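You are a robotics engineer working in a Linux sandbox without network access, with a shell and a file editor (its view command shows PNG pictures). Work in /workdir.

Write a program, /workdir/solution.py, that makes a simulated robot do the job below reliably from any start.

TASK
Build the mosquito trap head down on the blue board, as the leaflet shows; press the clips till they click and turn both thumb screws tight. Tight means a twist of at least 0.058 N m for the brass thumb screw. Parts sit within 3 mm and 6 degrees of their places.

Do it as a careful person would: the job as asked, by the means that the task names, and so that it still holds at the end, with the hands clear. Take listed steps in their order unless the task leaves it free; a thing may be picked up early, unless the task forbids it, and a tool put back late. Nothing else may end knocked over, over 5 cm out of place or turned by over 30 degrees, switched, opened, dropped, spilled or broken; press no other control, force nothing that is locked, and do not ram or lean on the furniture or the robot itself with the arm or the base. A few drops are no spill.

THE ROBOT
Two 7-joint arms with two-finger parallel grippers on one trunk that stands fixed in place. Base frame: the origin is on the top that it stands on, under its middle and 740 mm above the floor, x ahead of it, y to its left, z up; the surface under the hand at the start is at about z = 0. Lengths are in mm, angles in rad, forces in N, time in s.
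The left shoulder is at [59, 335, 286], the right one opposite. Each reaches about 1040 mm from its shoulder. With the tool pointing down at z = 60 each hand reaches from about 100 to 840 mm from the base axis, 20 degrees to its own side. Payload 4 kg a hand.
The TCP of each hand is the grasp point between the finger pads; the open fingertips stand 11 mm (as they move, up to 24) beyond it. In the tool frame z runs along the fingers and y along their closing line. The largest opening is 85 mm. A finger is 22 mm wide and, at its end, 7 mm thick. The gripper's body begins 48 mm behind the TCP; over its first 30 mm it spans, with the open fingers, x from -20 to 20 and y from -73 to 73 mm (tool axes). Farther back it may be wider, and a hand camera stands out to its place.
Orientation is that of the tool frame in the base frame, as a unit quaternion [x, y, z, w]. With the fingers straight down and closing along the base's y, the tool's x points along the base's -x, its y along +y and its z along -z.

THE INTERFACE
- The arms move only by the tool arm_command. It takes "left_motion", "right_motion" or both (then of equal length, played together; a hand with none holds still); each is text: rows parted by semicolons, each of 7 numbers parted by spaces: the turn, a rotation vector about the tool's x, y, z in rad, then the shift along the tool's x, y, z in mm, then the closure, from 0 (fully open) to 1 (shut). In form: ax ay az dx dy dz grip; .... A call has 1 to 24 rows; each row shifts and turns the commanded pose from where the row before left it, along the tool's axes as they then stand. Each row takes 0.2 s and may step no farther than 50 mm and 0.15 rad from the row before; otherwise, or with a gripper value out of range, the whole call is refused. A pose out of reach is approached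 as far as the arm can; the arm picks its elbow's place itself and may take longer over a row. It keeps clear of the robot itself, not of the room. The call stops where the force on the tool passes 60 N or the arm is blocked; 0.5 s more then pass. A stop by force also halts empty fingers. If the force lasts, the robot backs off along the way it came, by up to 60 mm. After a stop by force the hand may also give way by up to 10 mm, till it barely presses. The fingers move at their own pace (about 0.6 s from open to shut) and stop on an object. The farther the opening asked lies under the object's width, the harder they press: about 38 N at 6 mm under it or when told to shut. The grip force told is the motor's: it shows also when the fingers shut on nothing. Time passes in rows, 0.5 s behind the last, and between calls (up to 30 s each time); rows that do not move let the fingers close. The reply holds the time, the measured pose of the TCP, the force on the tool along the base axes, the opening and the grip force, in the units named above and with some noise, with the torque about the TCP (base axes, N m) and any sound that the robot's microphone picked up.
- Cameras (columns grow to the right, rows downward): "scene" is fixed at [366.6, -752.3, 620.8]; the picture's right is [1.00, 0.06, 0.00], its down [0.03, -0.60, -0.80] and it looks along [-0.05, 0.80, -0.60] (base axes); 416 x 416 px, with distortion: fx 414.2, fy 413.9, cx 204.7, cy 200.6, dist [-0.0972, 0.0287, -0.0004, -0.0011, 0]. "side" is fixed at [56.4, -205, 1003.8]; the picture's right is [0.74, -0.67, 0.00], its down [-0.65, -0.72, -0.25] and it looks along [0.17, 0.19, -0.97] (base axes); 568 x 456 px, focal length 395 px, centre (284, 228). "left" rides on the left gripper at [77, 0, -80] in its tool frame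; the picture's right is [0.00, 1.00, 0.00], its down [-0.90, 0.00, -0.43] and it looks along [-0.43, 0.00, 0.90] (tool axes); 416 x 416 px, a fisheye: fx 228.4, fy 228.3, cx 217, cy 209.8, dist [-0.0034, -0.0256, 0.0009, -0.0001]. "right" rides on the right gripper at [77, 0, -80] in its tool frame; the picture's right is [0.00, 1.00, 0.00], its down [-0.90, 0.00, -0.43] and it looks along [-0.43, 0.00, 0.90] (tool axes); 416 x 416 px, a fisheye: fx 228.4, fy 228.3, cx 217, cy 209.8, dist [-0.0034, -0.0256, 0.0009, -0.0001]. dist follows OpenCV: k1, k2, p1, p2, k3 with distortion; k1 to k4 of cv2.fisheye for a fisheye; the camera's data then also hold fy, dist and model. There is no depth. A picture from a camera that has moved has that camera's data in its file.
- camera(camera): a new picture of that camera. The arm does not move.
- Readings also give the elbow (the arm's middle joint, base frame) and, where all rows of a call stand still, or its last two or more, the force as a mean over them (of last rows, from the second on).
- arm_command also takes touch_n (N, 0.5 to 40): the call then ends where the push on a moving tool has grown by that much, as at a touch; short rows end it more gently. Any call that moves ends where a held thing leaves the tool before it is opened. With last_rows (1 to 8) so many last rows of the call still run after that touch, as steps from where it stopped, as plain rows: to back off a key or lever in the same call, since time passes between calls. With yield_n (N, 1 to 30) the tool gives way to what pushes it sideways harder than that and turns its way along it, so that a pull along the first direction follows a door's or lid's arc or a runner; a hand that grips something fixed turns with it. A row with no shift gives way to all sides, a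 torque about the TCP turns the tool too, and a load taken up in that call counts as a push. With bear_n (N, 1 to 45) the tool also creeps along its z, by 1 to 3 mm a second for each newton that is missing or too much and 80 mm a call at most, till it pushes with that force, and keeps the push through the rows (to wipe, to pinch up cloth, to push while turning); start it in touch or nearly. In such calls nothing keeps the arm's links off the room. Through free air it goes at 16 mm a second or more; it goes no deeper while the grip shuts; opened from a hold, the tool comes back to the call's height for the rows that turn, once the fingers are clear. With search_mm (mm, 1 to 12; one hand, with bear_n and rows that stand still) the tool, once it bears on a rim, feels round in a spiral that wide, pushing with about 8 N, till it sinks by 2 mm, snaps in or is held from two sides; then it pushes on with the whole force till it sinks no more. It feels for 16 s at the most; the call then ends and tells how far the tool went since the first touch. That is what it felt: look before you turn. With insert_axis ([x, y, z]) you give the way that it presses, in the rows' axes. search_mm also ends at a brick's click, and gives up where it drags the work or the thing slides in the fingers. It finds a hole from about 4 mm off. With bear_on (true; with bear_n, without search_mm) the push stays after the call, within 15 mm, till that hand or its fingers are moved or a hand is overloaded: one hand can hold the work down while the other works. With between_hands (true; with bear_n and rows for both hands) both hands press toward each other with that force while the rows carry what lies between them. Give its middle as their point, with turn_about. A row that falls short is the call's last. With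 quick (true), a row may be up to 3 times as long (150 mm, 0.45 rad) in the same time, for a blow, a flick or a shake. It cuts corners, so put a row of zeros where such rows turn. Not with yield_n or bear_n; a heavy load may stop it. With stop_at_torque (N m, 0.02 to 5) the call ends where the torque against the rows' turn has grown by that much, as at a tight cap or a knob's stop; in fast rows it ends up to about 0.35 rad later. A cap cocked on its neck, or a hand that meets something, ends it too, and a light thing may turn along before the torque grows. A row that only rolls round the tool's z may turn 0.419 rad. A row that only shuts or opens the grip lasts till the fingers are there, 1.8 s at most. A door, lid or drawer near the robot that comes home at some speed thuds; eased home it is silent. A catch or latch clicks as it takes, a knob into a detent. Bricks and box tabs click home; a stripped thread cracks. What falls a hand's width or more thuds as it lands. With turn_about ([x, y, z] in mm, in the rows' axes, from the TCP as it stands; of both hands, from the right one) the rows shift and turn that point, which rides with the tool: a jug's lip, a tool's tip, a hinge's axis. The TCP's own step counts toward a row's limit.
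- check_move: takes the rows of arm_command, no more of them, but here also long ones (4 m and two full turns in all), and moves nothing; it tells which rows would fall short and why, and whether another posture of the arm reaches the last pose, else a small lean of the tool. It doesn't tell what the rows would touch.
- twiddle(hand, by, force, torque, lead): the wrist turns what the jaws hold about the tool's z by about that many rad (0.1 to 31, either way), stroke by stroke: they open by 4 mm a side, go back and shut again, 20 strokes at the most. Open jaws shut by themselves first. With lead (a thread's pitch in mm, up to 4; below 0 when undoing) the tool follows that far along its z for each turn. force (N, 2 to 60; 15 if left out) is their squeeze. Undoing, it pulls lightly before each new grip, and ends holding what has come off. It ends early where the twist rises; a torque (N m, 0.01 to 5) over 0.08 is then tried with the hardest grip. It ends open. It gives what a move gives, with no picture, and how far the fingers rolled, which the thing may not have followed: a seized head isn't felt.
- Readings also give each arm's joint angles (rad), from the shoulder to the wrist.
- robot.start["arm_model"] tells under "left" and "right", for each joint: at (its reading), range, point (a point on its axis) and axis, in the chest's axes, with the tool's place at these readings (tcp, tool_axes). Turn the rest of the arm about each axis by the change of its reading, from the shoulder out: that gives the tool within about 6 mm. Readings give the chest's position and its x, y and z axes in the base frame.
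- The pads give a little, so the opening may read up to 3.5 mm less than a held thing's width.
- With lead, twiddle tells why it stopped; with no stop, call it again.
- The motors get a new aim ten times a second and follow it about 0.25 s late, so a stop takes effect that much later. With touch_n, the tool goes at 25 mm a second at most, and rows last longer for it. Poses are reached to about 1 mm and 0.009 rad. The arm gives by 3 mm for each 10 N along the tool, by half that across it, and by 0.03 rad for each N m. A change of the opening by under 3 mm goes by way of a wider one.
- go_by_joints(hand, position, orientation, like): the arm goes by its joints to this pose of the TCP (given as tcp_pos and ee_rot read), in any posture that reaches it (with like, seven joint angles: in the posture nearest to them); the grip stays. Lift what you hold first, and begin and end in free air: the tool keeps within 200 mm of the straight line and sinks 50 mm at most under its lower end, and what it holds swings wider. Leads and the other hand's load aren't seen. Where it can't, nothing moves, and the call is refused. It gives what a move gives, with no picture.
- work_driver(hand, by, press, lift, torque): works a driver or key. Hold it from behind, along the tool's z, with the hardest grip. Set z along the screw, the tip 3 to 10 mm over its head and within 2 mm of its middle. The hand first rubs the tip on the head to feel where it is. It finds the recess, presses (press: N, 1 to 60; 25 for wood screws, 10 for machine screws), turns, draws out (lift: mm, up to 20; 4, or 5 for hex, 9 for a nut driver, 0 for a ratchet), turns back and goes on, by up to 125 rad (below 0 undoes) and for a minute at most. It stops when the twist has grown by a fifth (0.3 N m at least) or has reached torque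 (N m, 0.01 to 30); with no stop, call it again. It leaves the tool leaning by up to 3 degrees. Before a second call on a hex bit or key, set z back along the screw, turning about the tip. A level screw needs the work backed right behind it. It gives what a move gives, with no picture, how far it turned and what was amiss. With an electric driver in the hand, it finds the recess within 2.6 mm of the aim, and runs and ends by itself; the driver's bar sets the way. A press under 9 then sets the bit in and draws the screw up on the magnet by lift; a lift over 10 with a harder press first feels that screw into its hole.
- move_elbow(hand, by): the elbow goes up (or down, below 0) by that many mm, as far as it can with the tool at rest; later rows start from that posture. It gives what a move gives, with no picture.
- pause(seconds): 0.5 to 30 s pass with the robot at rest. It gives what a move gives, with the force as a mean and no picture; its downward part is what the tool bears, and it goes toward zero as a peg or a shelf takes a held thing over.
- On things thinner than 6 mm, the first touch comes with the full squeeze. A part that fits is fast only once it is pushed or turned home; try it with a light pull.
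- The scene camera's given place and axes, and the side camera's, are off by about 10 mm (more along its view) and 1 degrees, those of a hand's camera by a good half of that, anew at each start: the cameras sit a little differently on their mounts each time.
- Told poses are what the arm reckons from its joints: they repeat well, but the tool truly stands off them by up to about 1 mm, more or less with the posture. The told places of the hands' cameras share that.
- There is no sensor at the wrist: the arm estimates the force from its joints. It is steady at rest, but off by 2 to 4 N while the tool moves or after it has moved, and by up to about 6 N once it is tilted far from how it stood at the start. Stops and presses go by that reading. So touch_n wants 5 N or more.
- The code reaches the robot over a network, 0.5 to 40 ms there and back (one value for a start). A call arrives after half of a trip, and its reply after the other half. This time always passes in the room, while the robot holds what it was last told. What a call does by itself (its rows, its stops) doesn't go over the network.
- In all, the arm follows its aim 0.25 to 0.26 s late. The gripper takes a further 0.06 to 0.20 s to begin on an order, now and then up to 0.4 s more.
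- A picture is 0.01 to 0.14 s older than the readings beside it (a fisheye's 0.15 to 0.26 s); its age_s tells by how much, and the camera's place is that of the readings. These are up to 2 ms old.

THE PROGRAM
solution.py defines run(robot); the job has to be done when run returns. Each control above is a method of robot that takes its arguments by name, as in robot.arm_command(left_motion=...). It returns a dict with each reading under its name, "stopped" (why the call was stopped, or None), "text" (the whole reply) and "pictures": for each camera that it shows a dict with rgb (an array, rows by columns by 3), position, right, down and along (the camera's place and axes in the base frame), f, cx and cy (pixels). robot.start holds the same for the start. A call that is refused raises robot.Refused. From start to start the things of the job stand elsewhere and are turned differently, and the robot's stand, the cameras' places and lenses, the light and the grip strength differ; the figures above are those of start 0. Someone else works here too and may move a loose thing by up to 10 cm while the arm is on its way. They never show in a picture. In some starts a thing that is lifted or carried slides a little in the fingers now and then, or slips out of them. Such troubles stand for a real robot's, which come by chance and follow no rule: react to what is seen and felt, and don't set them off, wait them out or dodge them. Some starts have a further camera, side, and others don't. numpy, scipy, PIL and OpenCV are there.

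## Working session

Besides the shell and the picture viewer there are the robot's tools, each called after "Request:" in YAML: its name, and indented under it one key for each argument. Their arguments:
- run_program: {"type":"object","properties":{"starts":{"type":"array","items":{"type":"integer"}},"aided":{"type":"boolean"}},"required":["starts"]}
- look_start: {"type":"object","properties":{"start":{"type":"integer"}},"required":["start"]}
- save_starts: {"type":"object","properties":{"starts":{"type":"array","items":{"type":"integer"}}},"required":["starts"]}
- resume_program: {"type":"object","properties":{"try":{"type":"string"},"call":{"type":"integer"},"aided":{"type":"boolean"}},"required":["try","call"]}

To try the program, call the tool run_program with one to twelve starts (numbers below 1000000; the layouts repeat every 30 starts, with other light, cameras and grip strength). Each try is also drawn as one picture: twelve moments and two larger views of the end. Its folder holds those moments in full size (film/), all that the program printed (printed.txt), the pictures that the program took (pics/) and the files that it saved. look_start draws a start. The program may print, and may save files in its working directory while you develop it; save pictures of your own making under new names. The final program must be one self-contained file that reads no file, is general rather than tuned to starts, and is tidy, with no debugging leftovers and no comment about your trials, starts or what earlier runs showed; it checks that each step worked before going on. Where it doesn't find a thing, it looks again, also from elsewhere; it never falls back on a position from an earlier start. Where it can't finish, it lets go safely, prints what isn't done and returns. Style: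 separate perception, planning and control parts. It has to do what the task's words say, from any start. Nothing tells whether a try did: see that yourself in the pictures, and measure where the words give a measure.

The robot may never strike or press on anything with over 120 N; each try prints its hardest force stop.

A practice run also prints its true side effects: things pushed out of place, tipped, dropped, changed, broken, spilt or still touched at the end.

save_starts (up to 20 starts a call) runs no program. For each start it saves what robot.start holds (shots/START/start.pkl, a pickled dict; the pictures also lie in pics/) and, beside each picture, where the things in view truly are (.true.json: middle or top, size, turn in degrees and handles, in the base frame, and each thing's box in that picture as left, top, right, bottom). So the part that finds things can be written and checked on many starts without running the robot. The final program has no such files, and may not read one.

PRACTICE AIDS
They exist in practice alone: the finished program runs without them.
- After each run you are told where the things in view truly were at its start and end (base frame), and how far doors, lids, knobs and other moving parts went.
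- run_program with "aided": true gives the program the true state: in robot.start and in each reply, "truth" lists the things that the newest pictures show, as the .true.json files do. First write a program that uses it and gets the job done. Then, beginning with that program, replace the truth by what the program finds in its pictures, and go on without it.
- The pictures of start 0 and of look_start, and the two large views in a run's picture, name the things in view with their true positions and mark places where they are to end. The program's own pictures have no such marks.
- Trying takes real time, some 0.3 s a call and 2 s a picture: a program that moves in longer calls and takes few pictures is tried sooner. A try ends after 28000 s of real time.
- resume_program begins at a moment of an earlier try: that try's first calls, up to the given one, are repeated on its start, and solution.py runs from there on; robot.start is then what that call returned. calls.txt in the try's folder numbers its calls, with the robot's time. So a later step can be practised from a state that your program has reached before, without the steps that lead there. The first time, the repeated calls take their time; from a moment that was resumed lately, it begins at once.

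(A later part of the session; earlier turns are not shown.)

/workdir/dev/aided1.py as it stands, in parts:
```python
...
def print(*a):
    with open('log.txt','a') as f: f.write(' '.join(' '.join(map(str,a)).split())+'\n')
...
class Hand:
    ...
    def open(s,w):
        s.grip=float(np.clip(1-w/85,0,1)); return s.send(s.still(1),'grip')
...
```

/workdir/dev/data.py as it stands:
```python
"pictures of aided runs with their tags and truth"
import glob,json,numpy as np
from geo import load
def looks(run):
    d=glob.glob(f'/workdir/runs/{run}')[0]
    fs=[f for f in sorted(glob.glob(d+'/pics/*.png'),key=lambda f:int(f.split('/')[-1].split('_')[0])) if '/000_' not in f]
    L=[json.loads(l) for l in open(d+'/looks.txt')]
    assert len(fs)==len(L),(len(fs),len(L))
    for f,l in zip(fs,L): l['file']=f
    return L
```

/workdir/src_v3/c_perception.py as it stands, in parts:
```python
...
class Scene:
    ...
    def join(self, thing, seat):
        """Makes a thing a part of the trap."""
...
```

Request:
run_program:
  starts: [14,15,16,17,18,19,20,21,22,23,24,25]

```text
start 14: the program ran to its end; ended at 715 s after 474 calls; force stops 0; side effects: none; picture: runs/033_start14/film.png
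truly, at the start (base frame, mm): small square fan middle [360.0, 312.0, 20.0], turned -90.0 degrees; funnel cover middle [280.0, -238.0, 42.0], turned -90.0 degrees; lithium cell middle [248.0, 152.0, 21.0], turned -90.0 degrees; round led disc middle [330.0, 169.0, 22.0], turned -90.0 degrees; purple light dome middle [470.0, 42.0, 25.0], turned -90.0 degrees; side post middle [265.0, 232.0, 30.0], turned -90.0 degrees; side post middle [265.0, 277.0, 30.0], turned -90.0 degrees; fan housing middle [445.0, 212.0, 31.0], turned -90.0 degrees; brass thumb screw middle [475.0, -18.0, 31.0], turned -90.0 degrees; brass thumb screw middle [475.0, -68.0, 31.0], turned -90.0 degrees; grey catch cage middle [435.0, -178.0, 41.0], turned -90.0 degrees; studded bottom plate middle [435.0, -321.0, 22.0], turned -90.0 degrees; rubber foot middle [238.0, -333.0, 19.0], turned -90.0 degrees; rubber foot middle [272.0, -369.0, 19.0], turned -90.0 degrees; rubber foot middle [306.0, -333.0, 19.0], turned -90.0 degrees; rubber foot middle [340.0, -369.0, 19.0], turned -90.0 degrees
truly, at the end (base frame, mm): small square fan middle [300.0, -78.0, 89.0], turned -89.0 degrees; funnel cover middle [299.0, -78.0, 125.0], turned -89.0 degrees; lithium cell middle [300.0, -78.0, 25.0], turned -90.0 degrees; round led disc middle [300.0, -78.0, 46.0], turned -89.0 degrees; purple light dome middle [300.0, -78.0, 52.0], turned -90.0 degrees; side post middle [300.0, -124.0, 59.0], turned -89.0 degrees; side post middle [299.0, -32.0, 59.0], turned -89.0 degrees; fan housing middle [300.0, -78.0, 88.0], turned -89.0 degrees; brass thumb screw middle [340.0, -37.0, 117.0], turned -106.0 degrees; brass thumb screw middle [259.0, -119.0, 117.0], turned -105.0 degrees; grey catch cage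 middle [299.0, -78.0, 139.0], turned -89.0 degrees; studded bottom plate middle [299.0, -78.0, 173.0], turned -89.0 degrees; rubber foot middle [263.0, -116.0, 178.0], turned -90.0 degrees; rubber foot middle [262.0, -42.0, 178.0], turned -90.0 degrees; rubber foot middle [337.0, -115.0, 178.0], turned -89.0 degrees; rubber foot middle [336.0, -41.0, 178.0], turned -89.0 degrees
The trap is built.

start 15: the program ran to its end; ended at 732 s after 488 calls; force stops 0; side effects: none; picture: runs/033_start15/film.png
truly, at the start (base frame, mm): small square fan middle [360.0, 312.0, 20.0], turned -90.0 degrees; funnel cover middle [280.0, -238.0, 42.0], turned -90.0 degrees; lithium cell middle [248.0, 152.0, 21.0], turned -90.0 degrees; round led disc middle [330.0, 169.0, 22.0], turned -90.0 degrees; purple light dome middle [470.0, 42.0, 25.0], turned -90.0 degrees; side post middle [265.0, 232.0, 30.0], turned -90.0 degrees; side post middle [265.0, 277.0, 30.0], turned -90.0 degrees; fan housing middle [445.0, 212.0, 31.0], turned -90.0 degrees; brass thumb screw middle [475.0, -18.0, 31.0], turned -90.0 degrees; brass thumb screw middle [475.0, -68.0, 31.0], turned -90.0 degrees; grey catch cage middle [435.0, -178.0, 41.0], turned -90.0 degrees; studded bottom plate middle [435.0, -321.0, 22.0], turned -90.0 degrees; rubber foot middle [238.0, -333.0, 19.0], turned -90.0 degrees; rubber foot middle [272.0, -369.0, 19.0], turned -90.0 degrees; rubber foot middle [306.0, -333.0, 19.0], turned -90.0 degrees; rubber foot middle [340.0, -369.0, 19.0], turned -90.0 degrees
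truly, at the end (base frame, mm): small square fan middle [301.0, -79.0, 89.0], turned -91.0 degrees; funnel cover middle [300.0, -79.0, 125.0], turned -90.0 degrees; round led disc middle [300.0, -78.0, 46.0], turned -90.0 degrees; purple light dome middle [300.0, -78.0, 52.0], turned -91.0 degrees; side post middle [300.0, -124.0, 59.0], turned -91.0 degrees; fan housing middle [300.0, -78.0, 88.0], turned -91.0 degrees; brass thumb screw middle [342.0, -38.0, 117.0], turned -97.0 degrees; brass thumb screw middle [259.0, -119.0, 117.0], turned -99.0 degrees; grey catch cage middle [300.0, -79.0, 139.0], turned -90.0 degrees; studded bottom plate middle [300.0, -79.0, 173.0], turned -91.0 degrees; rubber foot middle [262.0, -115.0, 178.0], turned -93.0 degrees; rubber foot middle [263.0, -41.0, 178.0], turned -91.0 degrees; rubber foot middle [336.0, -116.0, 178.0], turned -90.0 degrees; rubber foot middle [337.0, -42.0, 178.0], turned -87.0 degrees; lamp head middle [300.0, -78.0, 32.0], turned -90.0 degrees; trap leaflet middle [631.0, -16.0, 133.0], turned -91.0 degrees
The trap is built.

start 16: the program ran to its end; ended at 736 s after 482 calls; force stops 0; side effects: none; picture: runs/033_start16/film.png
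truly, at the start (base frame, mm): small square fan middle [360.0, 312.0, 20.0], turned -90.0 degrees; funnel cover middle [280.0, -238.0, 42.0], turned -90.0 degrees; lithium cell middle [248.0, 152.0, 21.0], turned -90.0 degrees; round led disc middle [330.0, 169.0, 22.0], turned -90.0 degrees; purple light dome middle [470.0, 42.0, 25.0], turned -90.0 degrees; side post middle [265.0, 232.0, 30.0], turned -90.0 degrees; side post middle [265.0, 277.0, 30.0], turned -90.0 degrees; fan housing middle [445.0, 212.0, 31.0], turned -90.0 degrees; brass thumb screw middle [475.0, -18.0, 31.0], turned -90.0 degrees; brass thumb screw middle [475.0, -68.0, 31.0], turned -90.0 degrees; grey catch cage middle [435.0, -178.0, 41.0], turned -90.0 degrees; studded bottom plate middle [435.0, -321.0, 22.0], turned -90.0 degrees; rubber foot middle [238.0, -333.0, 19.0], turned -90.0 degrees; rubber foot middle [272.0, -369.0, 19.0], turned -90.0 degrees; rubber foot middle [306.0, -333.0, 19.0], turned -90.0 degrees; rubber foot middle [340.0, -369.0, 19.0], turned -90.0 degrees
truly, at the end (base frame, mm): small square fan middle [301.0, -78.0, 89.0], turned -90.0 degrees; funnel cover middle [300.0, -78.0, 125.0], turned -91.0 degrees; lithium cell middle [300.0, -78.0, 26.0], turned -91.0 degrees; round led disc middle [300.0, -78.0, 46.0], turned -91.0 degrees; purple light dome middle [300.0, -78.0, 52.0], turned -99.0 degrees; side post middle [300.0, -124.0, 59.0], turned -91.0 degrees; side post middle [301.0, -32.0, 59.0], turned -91.0 degrees; fan housing middle [300.0, -78.0, 88.0], turned -91.0 degrees; brass thumb screw middle [342.0, -37.0, 117.0], turned -100.0 degrees; brass thumb screw middle [259.0, -118.0, 117.0], turned -98.0 degrees; grey catch cage middle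 [300.0, -78.0, 139.0], turned -91.0 degrees; studded bottom plate middle [300.0, -78.0, 173.0], turned -91.0 degrees; rubber foot middle [262.0, -114.0, 178.0], turned -91.0 degrees; rubber foot middle [264.0, -40.0, 178.0], turned -106.0 degrees; rubber foot middle [336.0, -115.0, 178.0], turned -92.0 degrees; rubber foot middle [338.0, -41.0, 178.0], turned -92.0 degrees
The trap is built.

start 17: the program ran to its end; ended at 717 s after 477 calls; force stops 0; side effects: none; picture: runs/033_start17/film.png
truly, at the start (base frame, mm): small square fan middle [360.0, 312.0, 20.0], turned -90.0 degrees; funnel cover middle [280.0, -238.0, 42.0], turned -90.0 degrees; lithium cell middle [248.0, 152.0, 21.0], turned -90.0 degrees; round led disc middle [330.0, 169.0, 22.0], turned -90.0 degrees; purple light dome middle [470.0, 42.0, 25.0], turned -90.0 degrees; side post middle [265.0, 232.0, 30.0], turned -90.0 degrees; side post middle [265.0, 277.0, 30.0], turned -90.0 degrees; fan housing middle [445.0, 212.0, 31.0], turned -90.0 degrees; brass thumb screw middle [475.0, -18.0, 31.0], turned -90.0 degrees; brass thumb screw middle [475.0, -68.0, 31.0], turned -90.0 degrees; grey catch cage middle [435.0, -178.0, 41.0], turned -90.0 degrees; studded bottom plate middle [435.0, -321.0, 22.0], turned -90.0 degrees; rubber foot middle [238.0, -333.0, 19.0], turned -90.0 degrees; rubber foot middle [272.0, -369.0, 19.0], turned -90.0 degrees; rubber foot middle [306.0, -333.0, 19.0], turned -90.0 degrees; rubber foot middle [340.0, -369.0, 19.0], turned -90.0 degrees
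truly, at the end (base frame, mm): small square fan middle [301.0, -79.0, 89.0], turned -90.0 degrees; funnel cover middle [300.0, -78.0, 125.0], turned -90.0 degrees; lithium cell middle [300.0, -78.0, 25.0], turned -90.0 degrees; round led disc middle [300.0, -78.0, 46.0], turned -91.0 degrees; purple light dome middle [300.0, -78.0, 52.0], turned -90.0 degrees; side post middle [300.0, -124.0, 59.0], turned -90.0 degrees; side post middle [301.0, -32.0, 59.0], turned -90.0 degrees; fan housing middle [300.0, -78.0, 88.0], turned -90.0 degrees; brass thumb screw middle [341.0, -37.0, 117.0], turned -96.0 degrees; brass thumb screw middle [259.0, -119.0, 117.0], turned -99.0 degrees; grey catch cage middle [300.0, -78.0, 139.0], turned -90.0 degrees; studded bottom plate middle [300.0, -78.0, 173.0], turned -90.0 degrees; rubber foot middle [263.0, -116.0, 178.0], turned -89.0 degrees; rubber foot middle [263.0, -42.0, 178.0], turned -88.0 degrees; rubber foot middle [337.0, -115.0, 178.0], turned -90.0 degrees; rubber foot middle [337.0, -41.0, 178.0], turned -88.0 degrees
The trap is built.

start 18: the program ran to its end; ended at 746 s after 487 calls; force stops 0; side effects: none; picture: runs/033_start18/film.png
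truly, at the start (base frame, mm): small square fan middle [360.0, 312.0, 20.0], turned -90.0 degrees; funnel cover middle [280.0, -238.0, 42.0], turned -90.0 degrees; lithium cell middle [248.0, 152.0, 21.0], turned -90.0 degrees; round led disc middle [330.0, 169.0, 22.0], turned -90.0 degrees; purple light dome middle [470.0, 42.0, 25.0], turned -90.0 degrees; side post middle [265.0, 232.0, 30.0], turned -90.0 degrees; side post middle [265.0, 277.0, 30.0], turned -90.0 degrees; fan housing middle [445.0, 212.0, 31.0], turned -90.0 degrees; brass thumb screw middle [475.0, -18.0, 31.0], turned -90.0 degrees; brass thumb screw middle [475.0, -68.0, 31.0], turned -90.0 degrees; grey catch cage middle [435.0, -178.0, 41.0], turned -90.0 degrees; studded bottom plate middle [435.0, -321.0, 22.0], turned -90.0 degrees; rubber foot middle [238.0, -333.0, 19.0], turned -90.0 degrees; rubber foot middle [272.0, -369.0, 19.0], turned -90.0 degrees; rubber foot middle [306.0, -333.0, 19.0], turned -90.0 degrees; rubber foot middle [340.0, -369.0, 19.0], turned -90.0 degrees
truly, at the end (base frame, mm): small square fan middle [301.0, -78.0, 89.0], turned -91.0 degrees; funnel cover middle [301.0, -78.0, 125.0], turned -91.0 degrees; lithium cell middle [301.0, -77.0, 25.0], turned -90.0 degrees; round led disc middle [301.0, -77.0, 46.0], turned -96.0 degrees; purple light dome middle [301.0, -77.0, 52.0], turned -92.0 degrees; side post middle [300.0, -123.0, 59.0], turned -90.0 degrees; side post middle [301.0, -31.0, 59.0], turned -90.0 degrees; fan housing middle [301.0, -77.0, 88.0], turned -90.0 degrees; brass thumb screw middle [342.0, -37.0, 117.0], turned -97.0 degrees; brass thumb screw middle [259.0, -118.0, 117.0], turned -104.0 degrees; grey catch cage middle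 [301.0, -78.0, 139.0], turned -91.0 degrees; studded bottom plate middle [301.0, -78.0, 173.0], turned -91.0 degrees; rubber foot middle [263.0, -114.0, 178.0], turned -92.0 degrees; rubber foot middle [264.0, -40.0, 178.0], turned -105.0 degrees; rubber foot middle [337.0, -115.0, 178.0], turned -92.0 degrees; rubber foot middle [338.0, -41.0, 178.0], turned -92.0 degrees
The trap is built.

start 19: the program ran to its end; ended at 715 s after 483 calls; force stops 0; side effects: none; picture: runs/033_start19/film.png
truly, at the start (base frame, mm): small square fan middle [360.0, 312.0, 20.0], turned -90.0 degrees; funnel cover middle [280.0, -238.0, 42.0], turned -90.0 degrees; lithium cell middle [248.0, 152.0, 21.0], turned -90.0 degrees; round led disc middle [330.0, 169.0, 22.0], turned -90.0 degrees; purple light dome middle [470.0, 42.0, 25.0], turned -90.0 degrees; side post middle [265.0, 232.0, 30.0], turned -90.0 degrees; side post middle [265.0, 277.0, 30.0], turned -90.0 degrees; fan housing middle [445.0, 212.0, 31.0], turned -90.0 degrees; brass thumb screw middle [475.0, -18.0, 31.0], turned -90.0 degrees; brass thumb screw middle [475.0, -68.0, 31.0], turned -90.0 degrees; grey catch cage middle [435.0, -178.0, 41.0], turned -90.0 degrees; studded bottom plate middle [435.0, -321.0, 22.0], turned -90.0 degrees; rubber foot middle [238.0, -333.0, 19.0], turned -90.0 degrees; rubber foot middle [272.0, -369.0, 19.0], turned -90.0 degrees; rubber foot middle [306.0, -333.0, 19.0], turned -90.0 degrees; rubber foot middle [340.0, -369.0, 19.0], turned -90.0 degrees
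truly, at the end (base frame, mm): small square fan middle [300.0, -78.0, 89.0], turned -91.0 degrees; funnel cover middle [300.0, -78.0, 125.0], turned -90.0 degrees; lithium cell middle [300.0, -78.0, 25.0], turned -91.0 degrees; round led disc middle [300.0, -78.0, 46.0], turned -91.0 degrees; purple light dome middle [300.0, -78.0, 52.0], turned -91.0 degrees; side post middle [300.0, -124.0, 59.0], turned -90.0 degrees; side post middle [300.0, -32.0, 59.0], turned -90.0 degrees; fan housing middle [300.0, -78.0, 88.0], turned -90.0 degrees; brass thumb screw middle [341.0, -38.0, 117.0], turned -99.0 degrees; brass thumb screw middle [259.0, -119.0, 117.0], turned -99.0 degrees; grey catch cage middle [300.0, -78.0, 139.0], turned -90.0 degrees; studded bottom plate middle [300.0, -78.0, 173.0], turned -90.0 degrees; rubber foot middle [263.0, -115.0, 178.0], turned -90.0 degrees; rubber foot middle [263.0, -41.0, 178.0], turned -91.0 degrees; rubber foot middle [337.0, -116.0, 178.0], turned -90.0 degrees; rubber foot middle [337.0, -42.0, 178.0], turned -90.0 degrees
The trap is built.

start 20: the program ran to its end; ended at 685 s after 461 calls; force stops 0; side effects: none; picture: runs/033_start20/film.png
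truly, at the start (base frame, mm): small square fan middle [360.0, 312.0, 20.0], turned -90.0 degrees; funnel cover middle [280.0, -238.0, 42.0], turned -90.0 degrees; lithium cell middle [248.0, 152.0, 21.0], turned -90.0 degrees; round led disc middle [330.0, 169.0, 22.0], turned -90.0 degrees; purple light dome middle [470.0, 42.0, 25.0], turned -90.0 degrees; side post middle [265.0, 232.0, 30.0], turned -90.0 degrees; side post middle [265.0, 277.0, 30.0], turned -90.0 degrees; fan housing middle [445.0, 212.0, 31.0], turned -90.0 degrees; brass thumb screw middle [475.0, -18.0, 31.0], turned -90.0 degrees; brass thumb screw middle [475.0, -68.0, 31.0], turned -90.0 degrees; grey catch cage middle [435.0, -178.0, 41.0], turned -90.0 degrees; studded bottom plate middle [435.0, -321.0, 22.0], turned -90.0 degrees; rubber foot middle [238.0, -333.0, 19.0], turned -90.0 degrees; rubber foot middle [272.0, -369.0, 19.0], turned -90.0 degrees; rubber foot middle [306.0, -333.0, 19.0], turned -90.0 degrees; rubber foot middle [340.0, -369.0, 19.0], turned -90.0 degrees
truly, at the end (base frame, mm): small square fan middle [300.0, -77.0, 89.0], turned -90.0 degrees; funnel cover middle [301.0, -78.0, 125.0], turned -89.0 degrees; lithium cell middle [301.0, -77.0, 26.0], turned -90.0 degrees; round led disc middle [301.0, -77.0, 46.0], turned -90.0 degrees; purple light dome middle [301.0, -77.0, 52.0], turned -89.0 degrees; side post middle [301.0, -123.0, 59.0], turned -90.0 degrees; side post middle [301.0, -31.0, 59.0], turned -89.0 degrees; fan housing middle [301.0, -77.0, 88.0], turned -90.0 degrees; brass thumb screw middle [342.0, -36.0, 117.0], turned -97.0 degrees; brass thumb screw middle [259.0, -118.0, 117.0], turned -99.0 degrees; grey catch cage middle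 [301.0, -78.0, 139.0], turned -90.0 degrees; studded bottom plate middle [301.0, -78.0, 173.0], turned -90.0 degrees; rubber foot middle [264.0, -115.0, 178.0], turned -90.0 degrees; rubber foot middle [264.0, -41.0, 178.0], turned -113.0 degrees; rubber foot middle [338.0, -114.0, 178.0], turned -86.0 degrees; rubber foot middle [338.0, -40.0, 178.0], turned -88.0 degrees
The trap is built.

start 21: the program ran to its end; ended at 698 s after 472 calls; force stops 0; side effects: none; picture: runs/033_start21/film.png
truly, at the start (base frame, mm): small square fan middle [360.0, 312.0, 20.0], turned -90.0 degrees; funnel cover middle [280.0, -238.0, 42.0], turned -90.0 degrees; lithium cell middle [248.0, 152.0, 21.0], turned -90.0 degrees; round led disc middle [330.0, 169.0, 22.0], turned -90.0 degrees; purple light dome middle [470.0, 42.0, 25.0], turned -90.0 degrees; side post middle [265.0, 232.0, 30.0], turned -90.0 degrees; side post middle [265.0, 277.0, 30.0], turned -90.0 degrees; fan housing middle [445.0, 212.0, 31.0], turned -90.0 degrees; brass thumb screw middle [475.0, -18.0, 31.0], turned -90.0 degrees; brass thumb screw middle [475.0, -68.0, 31.0], turned -90.0 degrees; grey catch cage middle [435.0, -178.0, 41.0], turned -90.0 degrees; studded bottom plate middle [435.0, -321.0, 22.0], turned -90.0 degrees; rubber foot middle [238.0, -333.0, 19.0], turned -90.0 degrees; rubber foot middle [272.0, -369.0, 19.0], turned -90.0 degrees; rubber foot middle [306.0, -333.0, 19.0], turned -90.0 degrees; rubber foot middle [340.0, -369.0, 19.0], turned -90.0 degrees
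truly, at the end (base frame, mm): small square fan middle [300.0, -79.0, 89.0], turned -89.0 degrees; funnel cover middle [299.0, -79.0, 125.0], turned -89.0 degrees; lithium cell middle [300.0, -78.0, 26.0], turned -90.0 degrees; round led disc middle [300.0, -78.0, 46.0], turned -92.0 degrees; purple light dome middle [300.0, -78.0, 52.0], turned -88.0 degrees; side post middle [301.0, -124.0, 59.0], turned -89.0 degrees; side post middle [299.0, -32.0, 59.0], turned -90.0 degrees; fan housing middle [300.0, -78.0, 88.0], turned -89.0 degrees; brass thumb screw middle [340.0, -36.0, 117.0], turned -97.0 degrees; brass thumb screw middle [260.0, -120.0, 117.0], turned -99.0 degrees; grey catch cage middle [299.0, -79.0, 139.0], turned -89.0 degrees; studded bottom plate middle [299.0, -79.0, 173.0], turned -89.0 degrees; rubber foot middle [263.0, -116.0, 178.0], turned -87.0 degrees; rubber foot middle [262.0, -42.0, 178.0], turned -87.0 degrees; rubber foot middle [337.0, -115.0, 178.0], turned -94.0 degrees; rubber foot middle [336.0, -41.0, 178.0], turned -89.0 degrees
The trap is built.

start 22: the program ran to its end; ended at 699 s after 474 calls; force stops 0; side effects: none; picture: runs/033_start22/film.png
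truly, at the start (base frame, mm): small square fan middle [360.0, 312.0, 20.0], turned -90.0 degrees; funnel cover middle [280.0, -238.0, 42.0], turned -90.0 degrees; lithium cell middle [248.0, 152.0, 21.0], turned -90.0 degrees; round led disc middle [330.0, 169.0, 22.0], turned -90.0 degrees; purple light dome middle [470.0, 42.0, 25.0], turned -90.0 degrees; side post middle [265.0, 232.0, 30.0], turned -90.0 degrees; side post middle [265.0, 277.0, 30.0], turned -90.0 degrees; fan housing middle [445.0, 212.0, 31.0], turned -90.0 degrees; brass thumb screw middle [475.0, -18.0, 31.0], turned -90.0 degrees; brass thumb screw middle [475.0, -68.0, 31.0], turned -90.0 degrees; grey catch cage middle [435.0, -178.0, 41.0], turned -90.0 degrees; studded bottom plate middle [435.0, -321.0, 22.0], turned -90.0 degrees; rubber foot middle [238.0, -333.0, 19.0], turned -90.0 degrees; rubber foot middle [272.0, -369.0, 19.0], turned -90.0 degrees; rubber foot middle [306.0, -333.0, 19.0], turned -90.0 degrees; rubber foot middle [340.0, -369.0, 19.0], turned -90.0 degrees
truly, at the end (base frame, mm): small square fan middle [300.0, -77.0, 89.0], turned -90.0 degrees; funnel cover middle [300.0, -78.0, 125.0], turned -90.0 degrees; lithium cell middle [300.0, -78.0, 25.0], turned -90.0 degrees; round led disc middle [300.0, -78.0, 46.0], turned -91.0 degrees; purple light dome middle [300.0, -78.0, 52.0], turned -90.0 degrees; side post middle [300.0, -124.0, 59.0], turned -90.0 degrees; side post middle [300.0, -32.0, 59.0], turned -89.0 degrees; fan housing middle [300.0, -78.0, 88.0], turned -90.0 degrees; brass thumb screw middle [341.0, -37.0, 117.0], turned -96.0 degrees; brass thumb screw middle [259.0, -118.0, 117.0], turned -96.0 degrees; grey catch cage middle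 [300.0, -78.0, 139.0], turned -90.0 degrees; studded bottom plate middle [300.0, -78.0, 173.0], turned -91.0 degrees; rubber foot middle [262.0, -115.0, 178.0], turned -91.0 degrees; rubber foot middle [263.0, -41.0, 178.0], turned -90.0 degrees; rubber foot middle [336.0, -115.0, 178.0], turned -69.0 degrees; rubber foot middle [337.0, -41.0, 178.0], turned -91.0 degrees
The trap is built.

start 23: the program ran to its end; ended at 721 s after 480 calls; force stops 0; side effects: none; picture: runs/033_start23/film.png
truly, at the start (base frame, mm): small square fan middle [360.0, 312.0, 20.0], turned -90.0 degrees; funnel cover middle [280.0, -238.0, 42.0], turned -90.0 degrees; lithium cell middle [248.0, 152.0, 21.0], turned -90.0 degrees; round led disc middle [330.0, 169.0, 22.0], turned -90.0 degrees; purple light dome middle [470.0, 42.0, 25.0], turned -90.0 degrees; side post middle [265.0, 232.0, 30.0], turned -90.0 degrees; side post middle [265.0, 277.0, 30.0], turned -90.0 degrees; fan housing middle [445.0, 212.0, 31.0], turned -90.0 degrees; brass thumb screw middle [475.0, -18.0, 31.0], turned -90.0 degrees; brass thumb screw middle [475.0, -68.0, 31.0], turned -90.0 degrees; grey catch cage middle [435.0, -178.0, 41.0], turned -90.0 degrees; studded bottom plate middle [435.0, -321.0, 22.0], turned -90.0 degrees; rubber foot middle [238.0, -333.0, 19.0], turned -90.0 degrees; rubber foot middle [272.0, -369.0, 19.0], turned -90.0 degrees; rubber foot middle [306.0, -333.0, 19.0], turned -90.0 degrees; rubber foot middle [340.0, -369.0, 19.0], turned -90.0 degrees
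truly, at the end (base frame, mm): small square fan middle [300.0, -78.0, 89.0], turned -89.0 degrees; funnel cover middle [300.0, -78.0, 125.0], turned -89.0 degrees; round led disc middle [300.0, -78.0, 46.0], turned -90.0 degrees; purple light dome middle [300.0, -78.0, 52.0], turned -89.0 degrees; side post middle [301.0, -124.0, 59.0], turned -90.0 degrees; fan housing middle [300.0, -78.0, 88.0], turned -89.0 degrees; brass thumb screw middle [341.0, -36.0, 117.0], turned -101.0 degrees; brass thumb screw middle [259.0, -119.0, 117.0], turned -94.0 degrees; grey catch cage middle [300.0, -78.0, 139.0], turned -90.0 degrees; studded bottom plate middle [300.0, -78.0, 173.0], turned -90.0 degrees; rubber foot middle [263.0, -114.0, 178.0], turned -87.0 degrees; rubber foot middle [263.0, -40.0, 178.0], turned -90.0 degrees; rubber foot middle [337.0, -115.0, 178.0], turned -88.0 degrees; rubber foot middle [337.0, -41.0, 178.0], turned -91.0 degrees; lamp head middle [300.0, -78.0, 32.0], turned -89.0 degrees; trap leaflet middle [629.0, -25.0, 133.0], turned -89.0 degrees
The trap is built.

start 24: the program ran to its end; ended at 727 s after 488 calls; force stops 0; side effects: none; picture: runs/033_start24/film.png
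truly, at the start (base frame, mm): small square fan middle [360.0, 312.0, 20.0], turned -90.0 degrees; funnel cover middle [280.0, -238.0, 42.0], turned -90.0 degrees; lithium cell middle [248.0, 152.0, 21.0], turned -90.0 degrees; round led disc middle [330.0, 169.0, 22.0], turned -90.0 degrees; purple light dome middle [470.0, 42.0, 25.0], turned -90.0 degrees; side post middle [265.0, 232.0, 30.0], turned -90.0 degrees; side post middle [265.0, 277.0, 30.0], turned -90.0 degrees; fan housing middle [445.0, 212.0, 31.0], turned -90.0 degrees; brass thumb screw middle [475.0, -18.0, 31.0], turned -90.0 degrees; brass thumb screw middle [475.0, -68.0, 31.0], turned -90.0 degrees; grey catch cage middle [435.0, -178.0, 41.0], turned -90.0 degrees; studded bottom plate middle [435.0, -321.0, 22.0], turned -90.0 degrees; rubber foot middle [238.0, -333.0, 19.0], turned -90.0 degrees; rubber foot middle [272.0, -369.0, 19.0], turned -90.0 degrees; rubber foot middle [306.0, -333.0, 19.0], turned -90.0 degrees; rubber foot middle [340.0, -369.0, 19.0], turned -90.0 degrees
truly, at the end (base frame, mm): small square fan middle [301.0, -77.0, 89.0], turned -90.0 degrees; funnel cover middle [301.0, -78.0, 125.0], turned -90.0 degrees; lithium cell middle [300.0, -77.0, 26.0], turned -90.0 degrees; round led disc middle [300.0, -77.0, 46.0], turned -90.0 degrees; purple light dome middle [300.0, -77.0, 52.0], turned -90.0 degrees; side post middle [300.0, -123.0, 59.0], turned -89.0 degrees; side post middle [301.0, -31.0, 59.0], turned -90.0 degrees; fan housing middle [300.0, -77.0, 88.0], turned -90.0 degrees; brass thumb screw middle [341.0, -36.0, 117.0], turned -96.0 degrees; brass thumb screw middle [259.0, -119.0, 117.0], turned -99.0 degrees; grey catch cage middle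 [301.0, -78.0, 139.0], turned -90.0 degrees; studded bottom plate middle [301.0, -78.0, 173.0], turned -90.0 degrees; rubber foot middle [264.0, -115.0, 178.0], turned -90.0 degrees; rubber foot middle [263.0, -41.0, 178.0], turned -91.0 degrees; rubber foot middle [338.0, -114.0, 178.0], turned -91.0 degrees; rubber foot middle [337.0, -40.0, 178.0], turned -86.0 degrees
The trap is built.

start 25: the program ran to its end; ended at 736 s after 489 calls; force stops 0; side effects: none; picture: runs/033_start25/film.png
truly, at the start (base frame, mm): small square fan middle [360.0, 312.0, 20.0], turned -90.0 degrees; funnel cover middle [280.0, -238.0, 42.0], turned -90.0 degrees; lithium cell middle [248.0, 152.0, 21.0], turned -90.0 degrees; round led disc middle [330.0, 169.0, 22.0], turned -90.0 degrees; purple light dome middle [470.0, 42.0, 25.0], turned -90.0 degrees; side post middle [265.0, 232.0, 30.0], turned -90.0 degrees; side post middle [265.0, 277.0, 30.0], turned -90.0 degrees; fan housing middle [445.0, 212.0, 31.0], turned -90.0 degrees; brass thumb screw middle [475.0, -18.0, 31.0], turned -90.0 degrees; brass thumb screw middle [475.0, -68.0, 31.0], turned -90.0 degrees; grey catch cage middle [435.0, -178.0, 41.0], turned -90.0 degrees; studded bottom plate middle [435.0, -321.0, 22.0], turned -90.0 degrees; rubber foot middle [238.0, -333.0, 19.0], turned -90.0 degrees; rubber foot middle [272.0, -369.0, 19.0], turned -90.0 degrees; rubber foot middle [306.0, -333.0, 19.0], turned -90.0 degrees; rubber foot middle [340.0, -369.0, 19.0], turned -90.0 degrees
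truly, at the end (base frame, mm): small square fan middle [301.0, -78.0, 89.0], turned -91.0 degrees; funnel cover middle [300.0, -79.0, 125.0], turned -90.0 degrees; round led disc middle [300.0, -78.0, 46.0], turned -91.0 degrees; purple light dome middle [300.0, -78.0, 52.0], turned -91.0 degrees; side post middle [300.0, -124.0, 59.0], turned -91.0 degrees; fan housing middle [300.0, -78.0, 88.0], turned -90.0 degrees; brass thumb screw middle [342.0, -38.0, 117.0], turned -100.0 degrees; brass thumb screw middle [259.0, -119.0, 117.0], turned -99.0 degrees; grey catch cage middle [300.0, -79.0, 139.0], turned -90.0 degrees; studded bottom plate middle [300.0, -79.0, 173.0], turned -92.0 degrees; rubber foot middle [262.0, -114.0, 178.0], turned -93.0 degrees; rubber foot middle [265.0, -40.0, 178.0], turned -92.0 degrees; rubber foot middle [336.0, -117.0, 178.0], turned -98.0 degrees; rubber foot middle [339.0, -43.0, 178.0], turned -93.0 degrees; lamp head middle [300.0, -78.0, 32.0], turned -90.0 degrees; trap leaflet middle [623.0, 50.0, 133.0], turned -90.0 degrees
The trap is built.
```

```bash
cd /workdir/dev; python sm.py 33 8; for d in ../runs/033_start*; do echo -n "$(basename $d) snaps $(grep -c "snap" $d/log.txt) pops $(grep -c "pop" $d/log.txt) tight $(grep -c 'rose to the torque' $d/log.txt); "; done
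```

```text
===== 033_start14
===== 033_start15
   | -- propose none 0.7s
   | -- propose none 0.7s
   | -- propose (360.6 315.0 10.0 y0.6 t0.1) 0.52 0.8s
   | -- examine (359.8 312.6 11.8 y0.2 t0.0) (359.8 312.6 11.8 y0.1 t0.4) 0.42/0.45; 2.4s
  cell | FIT pick cell (248.4 153.1 11.5 y-0.8 t0.0) d [ 0.1 0.7 -0.2] n79 q0.32
  screw | FIT pick screw (475.1 -67.9 13.8 y0.1 t0.1) d [-0.1 -0.2 -0.1] n61 q0.35
  screw | FIT in_fingers screw (344.0 -36.9 115.2 y-0.6 t1.6) d [ 2.1 0.8 -4. ] n52 q0.44
===== 033_start16
  cell | #42 LOOK set_down
  screw | FIT in_fingers screw (341.1 -37.6 115.0 y-0.6 t5.3) d [ 0.3 -0.3 -4.6] n56 q0.47
  screw | FIT in_fingers screw (341.2 -37.5 114.7 y-0.8 t5.6) d [ 0.1 0.1 -0.3] n57 q0.46
===== 033_start17
===== 033_start18
  dome | FIT check dome (474.5 40.3 12.2 y-0.2 t0.0) d [ 3.6 -2.1 0.1] n96 q0.02
  dome | -- propose (405.7 70.0 13.7 y-0.3 t0.5) 0.54 0.3s
  dome | -- examine (405.1 70.4 12.4 y0.1 t0.0) (405.1 70.3 12.4 y0.1 t0.5) 0.61/0.64; 0.7s
  housing | FIT in_fingers housing (299.7 -78.1 85.1 y-0.0 t1.2) d [-0.2 0.7 -4.3] n212 q0.76
===== 033_start19
===== 033_start20
  screw | FIT pick screw (475.8 -68.3 13.4 y0.0 t0.1) d [ 0.6 -0.2 -0.1] n61 q0.33
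===== 033_start21
===== 033_start22
  cell | FIT pick cell (248.5 152.5 11.6 y0.7 t0.0) d [-0.1 0.9 -0.1] n71 q0.34
  cage | FIT in_fingers cage (300.2 -76.3 121.9 y0.2 t0.5) d [ 0.3 0.4 -3.8] n217 q0.47
===== 033_start23
  screw | FIT in_fingers screw (260.8 -120.8 114.1 y0.2 t2.5) d [ 2.2 -0. -4.3] n53 q0.52
  screw | FIT in_fingers screw (339.8 -38.4 115.7 y0.2 t4.4) d [ 0.1 -0. -3.3] n52 q0.49
  screw | FIT in_fingers screw (340.0 -38.4 115.5 y0.2 t4.5) d [ 0.1 -0. -0.2] n54 q0.48
  cage | FIT in_fingers cage (299.9 -78.5 125.5 y0.3 t0.3) d [-0.2 0. 0. ] n219 q0.31
  cage | FIT in_fingers cage (299.9 -78.5 125.5 y0.3 t0.2) d [-0.2 0. 0. ] n216 q0.30
  cage | FIT in_fingers cage (299.9 -78.5 125.4 y0.3 t0.3) d [ 0. -0. -0.] n215 q0.31
===== 033_start24
  cell | #45 LOOK set_down
===== 033_start25
  cell | #42 LOOK set_down
  fan | FIT check fan (361.5 312.0 11.9 y-0.1 t0.0) d [1.6 0. 0. ] n192 q0.01
  fan | -- propose (281.1 336.2 11.7 y3.4 t1.4) 0.48 0.8s
  fan | -- examine (281.1 336.5 11.7 y4.3 t0.0) (281.0 336.4 11.6 y4.0 t0.9) 0.48/0.51; 3.1s
033_start14 snaps 12 pops 0 tight 2; 033_start15 snaps 12 pops 0 tight 2; 033_start16 snaps 12 pops 0 tight 2; 033_start17 snaps 12 pops 0 tight 2; 033_start18 snaps 12 pops 0 tight 2; 033_start19 snaps 12 pops 0 tight 2; 033_start20 snaps 12 pops 0 tight 2; 033_start21 snaps 12 pops 0 tight 2; 033_start22 snaps 12 pops 0 tight 2; 033_start23 snaps 12 pops 0 tight 2; 033_start24 snaps 12 pops 0 tight 2; 033_start25 snaps 12 pops 0 tight 2; 
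```

```bash
cd /workdir; grep twiddle runs/033_start14/log.txt | cut -c1-700; cat runs/033_start14/printed.txt | tail -5; ls runs/033_start14; cat dev/x10.py; cat dev/x1.py | head -40; cat dev/lib.py
```

```text
#266 401.9 r screw_in twiddle (259.6 -119.4 148.0 | -91 -0 -0) e [-0.9 0.6 0.6] F [0.8 0.3 0. ] w 21.3 el -322 j 0.126 0.318 ['fingers rolled: 1.222', 'strokes: 3', 'stopped: the twist at the wrist rose to the torque asked for']
#297 508.3 r screw_in twiddle (340.8 -36.9 147.7 | -32 0 0) e [ 0.1 -0.3 0.3] F [1.7 0.4 0.5] w 21.3 el -325 j 0.049 0.789 ['fingers rolled: 1.588', 'strokes: 3', 'stopped: the twist at the wrist rose to the torque asked for']
The trap is built.
calls.txt
film
film.png
log.txt
looks.txt
pics
printed.txt
solution.py
from lib import *
from x1 import scene_of,P
import time
SHO={1:np.array([59,335,286.]),-1:np.array([59,-335,286.])}
def plan(sc,t,n=1):
    pl=Planner(SHO,sc); t0=time.time(); seat=SEATS[len(sc.fitted)][1]
    return ['side %d open %.0f %s pick %s place %s'%(r.side,r.opening,'STAGED'*r.staged,angles_of(t.pose@r.tool).round(),angles_of(sc.trap.pose@r.goal@r.tool).round()) for r in islice(pl.ways(t,seat),n)],'%.1fs'%(time.time()-t0)
if __name__=='__main__':
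    l=[l for l in looks('030_start2') if l['tag']=='hunt' and l['known']['n']==9][4]; sc=scene_of(l); print(plan(sc,sc.of_kind(PARTS['screw'])[0]))
    sc.of_kind(PARTS['screw'])[0].pose=pose(362,-35,46,roll=180); print(plan(sc,sc.of_kind(PARTS['screw'])[0]))
    l=[l for l in looks('030_start10') if l['tag']=='approach' and l['known']['n']==12][1]; sc=scene_of(l); t=max(sc.loose,key=lambda t:t.middle[1]); print(P(t.pose),plan(sc,t))
    seen=set()
    for l in looks('027_start2'):
        if l['tag']=='approach' and l['known']['n'] not in seen:
            seen.add(l['known']['n']); sc=scene_of(l); part=SEATS[len(sc.fitted)][0]; t=min(sc.of_kind(part),key=lambda t:np.linalg.norm(t.middle[:2]-l['p'][:2])); print(part.name,*plan(sc,t))
# offline: propose on the recorded hunt views of a run, examine with pairs of them
from lib import *
import sys,time
def scene_of(l):
    k=l['known']; sc=Scene(np.array(k['board'])); sc.trap=Thing(PARTS['head'],np.array(k['trap']))
    for part,seat in SEATS[:k['n']]:
        t=Thing(part,seat); sc.loose.append(t); sc.join(t,seat)
    sc.loose=[Thing(PARTS[n],np.array(T)) for n,T in k['loose']]; return sc
def P(T): return '(%.0f %.0f %.0f y%.0f t%.0f)'%(*T[:3,3],yaw_of(T),tilt_of(T))
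if __name__=='__main__':
  for run,name,first in (('028_start10','disc',60),('028_start4','cell',40),('028_start8','housing',200),('028_start0','screw',288),('028_start0','screw',320),('028_start1','screw',280)):
    L=[l for l in looks(run) if l['call']>=first and l['tag']=='look_around'][:4]; sc=scene_of(L[0]); part=PARTS[name]
    tr=[(t['centre'],t['yaw'],t['tilt']) for t in L[0]['truth'] if name in t['name']]; print(run,name,tr)
    thing=min(sc.of_kind(part),key=lambda t:-t.middle[2] if first==320 else t.middle[0]+t.middle[1]/10); V=[view_of(l,np.array(l['mount'])) for l in L]; hints=(thing.pose,sc.trap.pose@SEATS[len(sc.fitted)][1]); t0=time.time()
    R=[sc.propose(v,thing,hints,[]) for v in V]; print('  ',[r is not None and P(r) for r in R],'%.0fs'%(time.time()-t0)); t0=time.time()
    r=next((r for r in R if r is not None),None)
    if r is not None:
        V.sort(key=lambda v:np.linalg.norm(v.camera[:3,3]-r[:3,3])); ok=sc.examine(V[:2],thing,r,hints); print('  ',ok,P(thing.pose),thing.middle,'%.0fs'%(time.time()-t0))
import glob,os,json
_src=''.join(open(f).read() for f in sorted(glob.glob('/workdir/src/[a-z]_*.py')))
open('/workdir/dev/_all.py','w').write(_src)
from _all import *
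from data import looks
from geo import load
from PIL import Image
np.set_printoptions(precision=2,suppress=True,linewidth=200)
def view_of(l,mount=CAMERA_IN_TOOL): return View(load(l['file']),l['p'],l['w'],mount)
def crop(view,items,at=None,half=None,n=450,gamma=1):
    "zoomed picture with the model's visible edge points; items: (shape,pose)"
    E=[view.edges(s,T) for s,T in items]; uv=np.vstack([e[1] for e in E])
    c=(uv.min(0)+uv.max(0))/2 if at is None else np.array(at,float); half=half or (uv.max(0)-uv.min(0)).max()/2+8
    K=n/2/half; M=np.array([[K,0,n/2-K*c[0]],[0,K,n/2-K*c[1]]])
    im=cv2.warpAffine((255*(view.picture['rgb']/255.)**gamma).astype(np.uint8),M,(n,n),flags=cv2.INTER_CUBIC)
    for k,e in enumerate(E):
        for u in e[1]: cv2.circle(im,tuple(np.round(M@[*u,1]).astype(int).tolist()),1,[(255,0,0),(0,255,0),(255,255,0)][k%3],-1)
    return im
def show(ims,nc=4,out='/workdir/v.png'):
    ims=list(ims)
    while len(ims)%nc: ims.append(ims[0]*0)
    Image.fromarray(np.vstack([np.hstack(ims[i:i+nc]) for i in range(0,len(ims),nc)])).save(out)
SH=dict(head=HEAD,cell=CELL,disc=DISC,dome=DOME,post=POST,housing=HOUSING,fan=FAN,cover=COVER,screw=SCREW,cage=CAGE,plate=PLATE,foot=FOOT)
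HOME=dict(head=[pose(300,-78,12)],cell=[pose(248,152,12)],disc=[pose(330,169,12)],dome=[pose(470,42,12)],post=[pose(265,232,12),pose(265,277,12)],housing=[pose(445,212,12)],fan=[pose(360,312,12)],cover=[pose(280,-238,14)],
  screw=[pose(475,-68,14),pose(475,-18,14)],cage=[pose(435,-178,12)],plate=[pose(435,-321,12)],foot=[pose(x,y,12) for x,y in ((238,-333),(272,-369),(306,-333),(340,-369))])
def home_of(l):
    n=l['tag'].split()[-1]; return n,min(HOME[n],key=lambda T:np.linalg.norm(T[:2,3]-l['p'][:2]))
```

```bash
cd /workdir/dev; cat > q1.py <<'E'
import glob,re,sys,collections,numpy as np
Q=collections.defaultdict(list)
for run in sys.argv[1:]:
  for d in glob.glob(f'/workdir/runs/{int(run):03d}_start*'):
    cur=''; prev=None
    for l in open(d+'/log.txt'):
        if l.startswith('== install'): cur=l.split()[2]
        m=re.match(r'FIT (\w+) (\w+) .* s(\S+) p0 n(\d+) q(\S+)',l)
        if m and not (prev and m[1]=='in_fingers'): Q[m[1],cur].append((float(m[5]),d.split('start')[1]))
        prev=m and m[1]=='in_fingers'
for k in sorted(Q):
    v=sorted(Q[k]); print(*k,' '.join('%.2f(%s)'%x for x in v[:3]),'med %.2f'%np.median([x[0] for x in v]))
E
python q1.py 33 | column -c 200; for s in 16 24 25 14; do grep -A22 "== install cell" ../runs/033_start$s/log.txt | grep -E "FIT (pick|in_f|beyond)|set_down" | cut -c1-150; grep -A40 "== install cell" ../runs/033_start$s/log.txt | tail -18 | grep -E "FIT (pick|in_f|beyond)|set_down" | cut -c1-150; echo; done
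```

```text
FIT pick cell (248.1 152.6 11.4 y0.6 t0.0) d [-0.1 0.5 0. ] s0.41 p0 n76 q0.43
#38 LOOK set_down
FIT in_fingers cell (299.9 -78.6 40.4 y0.3 t0.5) d [ 0. 0.2 -0.3] s0.52 p0 n52 q0.62
FIT beyond head (300.0 -77.7 11.6 y0.0 t0.4) d [-0. 1. -0.4] s0.59 p0 n187 q0.69
#39 61.5 l set_down (299.5 -80.6 63.2 | 90 -11 -0) e [-0.5 0.3 -0. ] F [ 0.3 1.5 -0.8] w 17.5 el 68 j 1.1 0.784
#40 63.2 l set_down (299.8 -81.2 59.1 | 90 -11 -0) e [-0.2 -0.3 5.9] F [-1.1 0.5 -2.2] w 17.5 el 66 j 1.1 0.791 ['stopped in row 5 (left']
#41 64.7 l set_down (300.1 -81.2 73.3 | 90 -11 0) e [ 0.1 -0.3 0.1] F [ 1.9 -0.6 -1.4] w 17.5 el 72 j 1.096 0.768
#42 LOOK set_down
FIT in_fingers cell (300.0 -78.1 41.0 y-0.2 t0.3) d [-0. 0.3 -0.4] s0.61 p0 n50 q0.68
FIT beyond head (299.9 -78.2 11.6 y0.1 t0.4) d [-0.2 -0.3 -0.4] s0.60 p0 n188 q0.72
#43 65.9 l set_down (300.1 -80.0 63.1 | 90 -11 0) e [ 0.2 0.2 -0.2] F [ 0.5 1. -1. ] w 17.5 el 68 j 1.096 0.784
#44 67.8 l set_down (300.2 -80.1 53.9 | 90 -11 0) e [0.3 0.1 0.6] F [-0.8 -0.4 2.4] w 17.5 el 63 j 1.096 0.799

FIT pick cell (248.2 153.4 11.1 y-0.4 t0.0) d [ 0.1 1.1 -0.1] s0.36 p0 n70 q0.40
#41 LOOK set_down
FIT in_fingers cell (299.8 -77.8 40.1 y0.1 t0.6) d [ 0.1 0.2 -0.4] s0.49 p0 n51 q0.57
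FIT beyond head (299.6 -77.6 11.9 y0.2 t0.3) d [-0.4 0.4 -0.1] s0.63 p0 n186 q0.73
#42 61.8 l set_down (299.5 -81.8 62.9 | 90 -11 0) e [-0. -0.3 0.2] F [ 1. -1.9 0.1] w 17.6 el 41 j 1.281 0.799
#43 63.2 l set_down (299.4 -82.1 59.2 | 90 -11 -0) e [-0.1 -0.6 6.5] F [ 1.5 -1.7 1. ] w 17.6 el 40 j 1.279 0.805 ['stopped in row 4 (left']
#44 64.7 l set_down (299.5 -81.7 72.6 | 90 -11 -0) e [-0. -0.2 -0.1] F [ 2.1 -1.9 -1.2] w 17.6 el 45 j 1.281 0.782
#45 LOOK set_down
FIT in_fingers cell (299.6 -77.9 41.0 y0.3 t0.3) d [ 0.1 0.3 -0.3] s0.51 p0 n50 q0.58
FIT beyond head (299.6 -77.7 11.6 y0.2 t0.3) d [ 0. 0. -0.4] s0.63 p0 n183 q0.73
#46 65.9 l set_down (299.5 -79.6 62.8 | 90 -11 0) e [-0.1 0.7 0.2] F [ 1.1 -1.5 1.2] w 17.6 el 43 j 1.276 0.796
#47 67.8 l set_down (299.2 -80.4 53.4 | 90 -11 0) e [-0.4 -0.1 0.8] F [ 1.7 -0.4 2.6] w 17.6 el 38 j 1.274 0.812

FIT pick cell (248.6 152.7 11.3 y1.1 t0.0) d [-0.4 0.6 -0.1] s0.38 p0 n86 q0.42
#38 LOOK set_down
FIT in_fingers cell (300.0 -78.2 40.5 y-0.4 t0.6) d [ 0.1 0.3 -0.7] s0.57 p0 n54 q0.67
FIT beyond head (300.7 -77.6 11.9 y-0.1 t0.2) d [ 0. 0.6 -0.1] s0.59 p0 n185 q0.69
#39 63.4 l set_down (300.6 -81.7 63.2 | 90 -11 -0) e [-0. -0.3 -0.1] F [0.7 0.6 0.7] w 17.6 el 56 j 1.18 0.789
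#40 65.0 l set_down (300.9 -81.6 59.4 | 90 -11 -0) e [ 0.3 -0.2 6.1] F [ 0.2 -0.3 0.2] w 17.6 el 53 j 1.189 0.796 ['stopped in row 5 (left']
#41 66.5 l set_down (300.9 -81.2 73.4 | 90 -11 0) e [0.3 0.2 0.1] F [ 0.5 -0.6 -1.2] w 17.6 el 60 j 1.18 0.771
#42 LOOK set_down
FIT in_fingers cell (300.8 -77.5 41.1 y0.1 t0.4) d [ 0.1 0.4 -0.7] s0.55 p0 n54 q0.64
FIT beyond head (301.0 -77.7 11.7 y-0.1 t0.3) d [ 0.2 -0. -0.3] s0.54 p0 n188 q0.66
#43 67.8 l set_down (300.4 -80.2 62.9 | 90 -11 0) e [-0.5 0.1 -0.4] F [ 0.2 -0.2 1. ] w 17.6 el 56 j 1.183 0.784
#44 69.7 l set_down (300.6 -80.4 54.1 | 90 -10 -0) e [-0.3 -0.1 0.8] F [0.1 0.3 2.9] w 17.6 el 53 j 1.182 0.798

FIT pick cell (248.3 152.5 11.6 y0.9 t0.0) d [-0.1 0.7 0. ] s0.38 p0 n85 q0.41
#38 LOOK set_down
FIT in_fingers cell (299.4 -77.7 40.6 y-0.5 t1.4) d [-0. 0.3 -0.8] s0.50 p0 n55 q0.56
FIT beyond head (299.8 -77.9 11.9 y-0.1 t0.3) d [-0.1 0.3 -0.1] s0.64 p0 n190 q0.72
#39 65.2 l set_down (300.5 -82.7 63.7 | 90 -11 -0) e [ 0.6 -0.2 0.3] F [ 0.8 0. -0.4] w 17.7 el 67 j 1.084 0.796
#40 67.2 l set_down (300.2 -81.8 54.6 | 90 -11 -0) e [0.3 0.7 1.2] F [ 1.3 -0.6 2. ] w 17.7 el 63 j 1.084 0.81
bash: column: command not found
Exception ignored on flushing sys.stdout:
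BrokenPipeError: [Errno 32] Broken pipe
```

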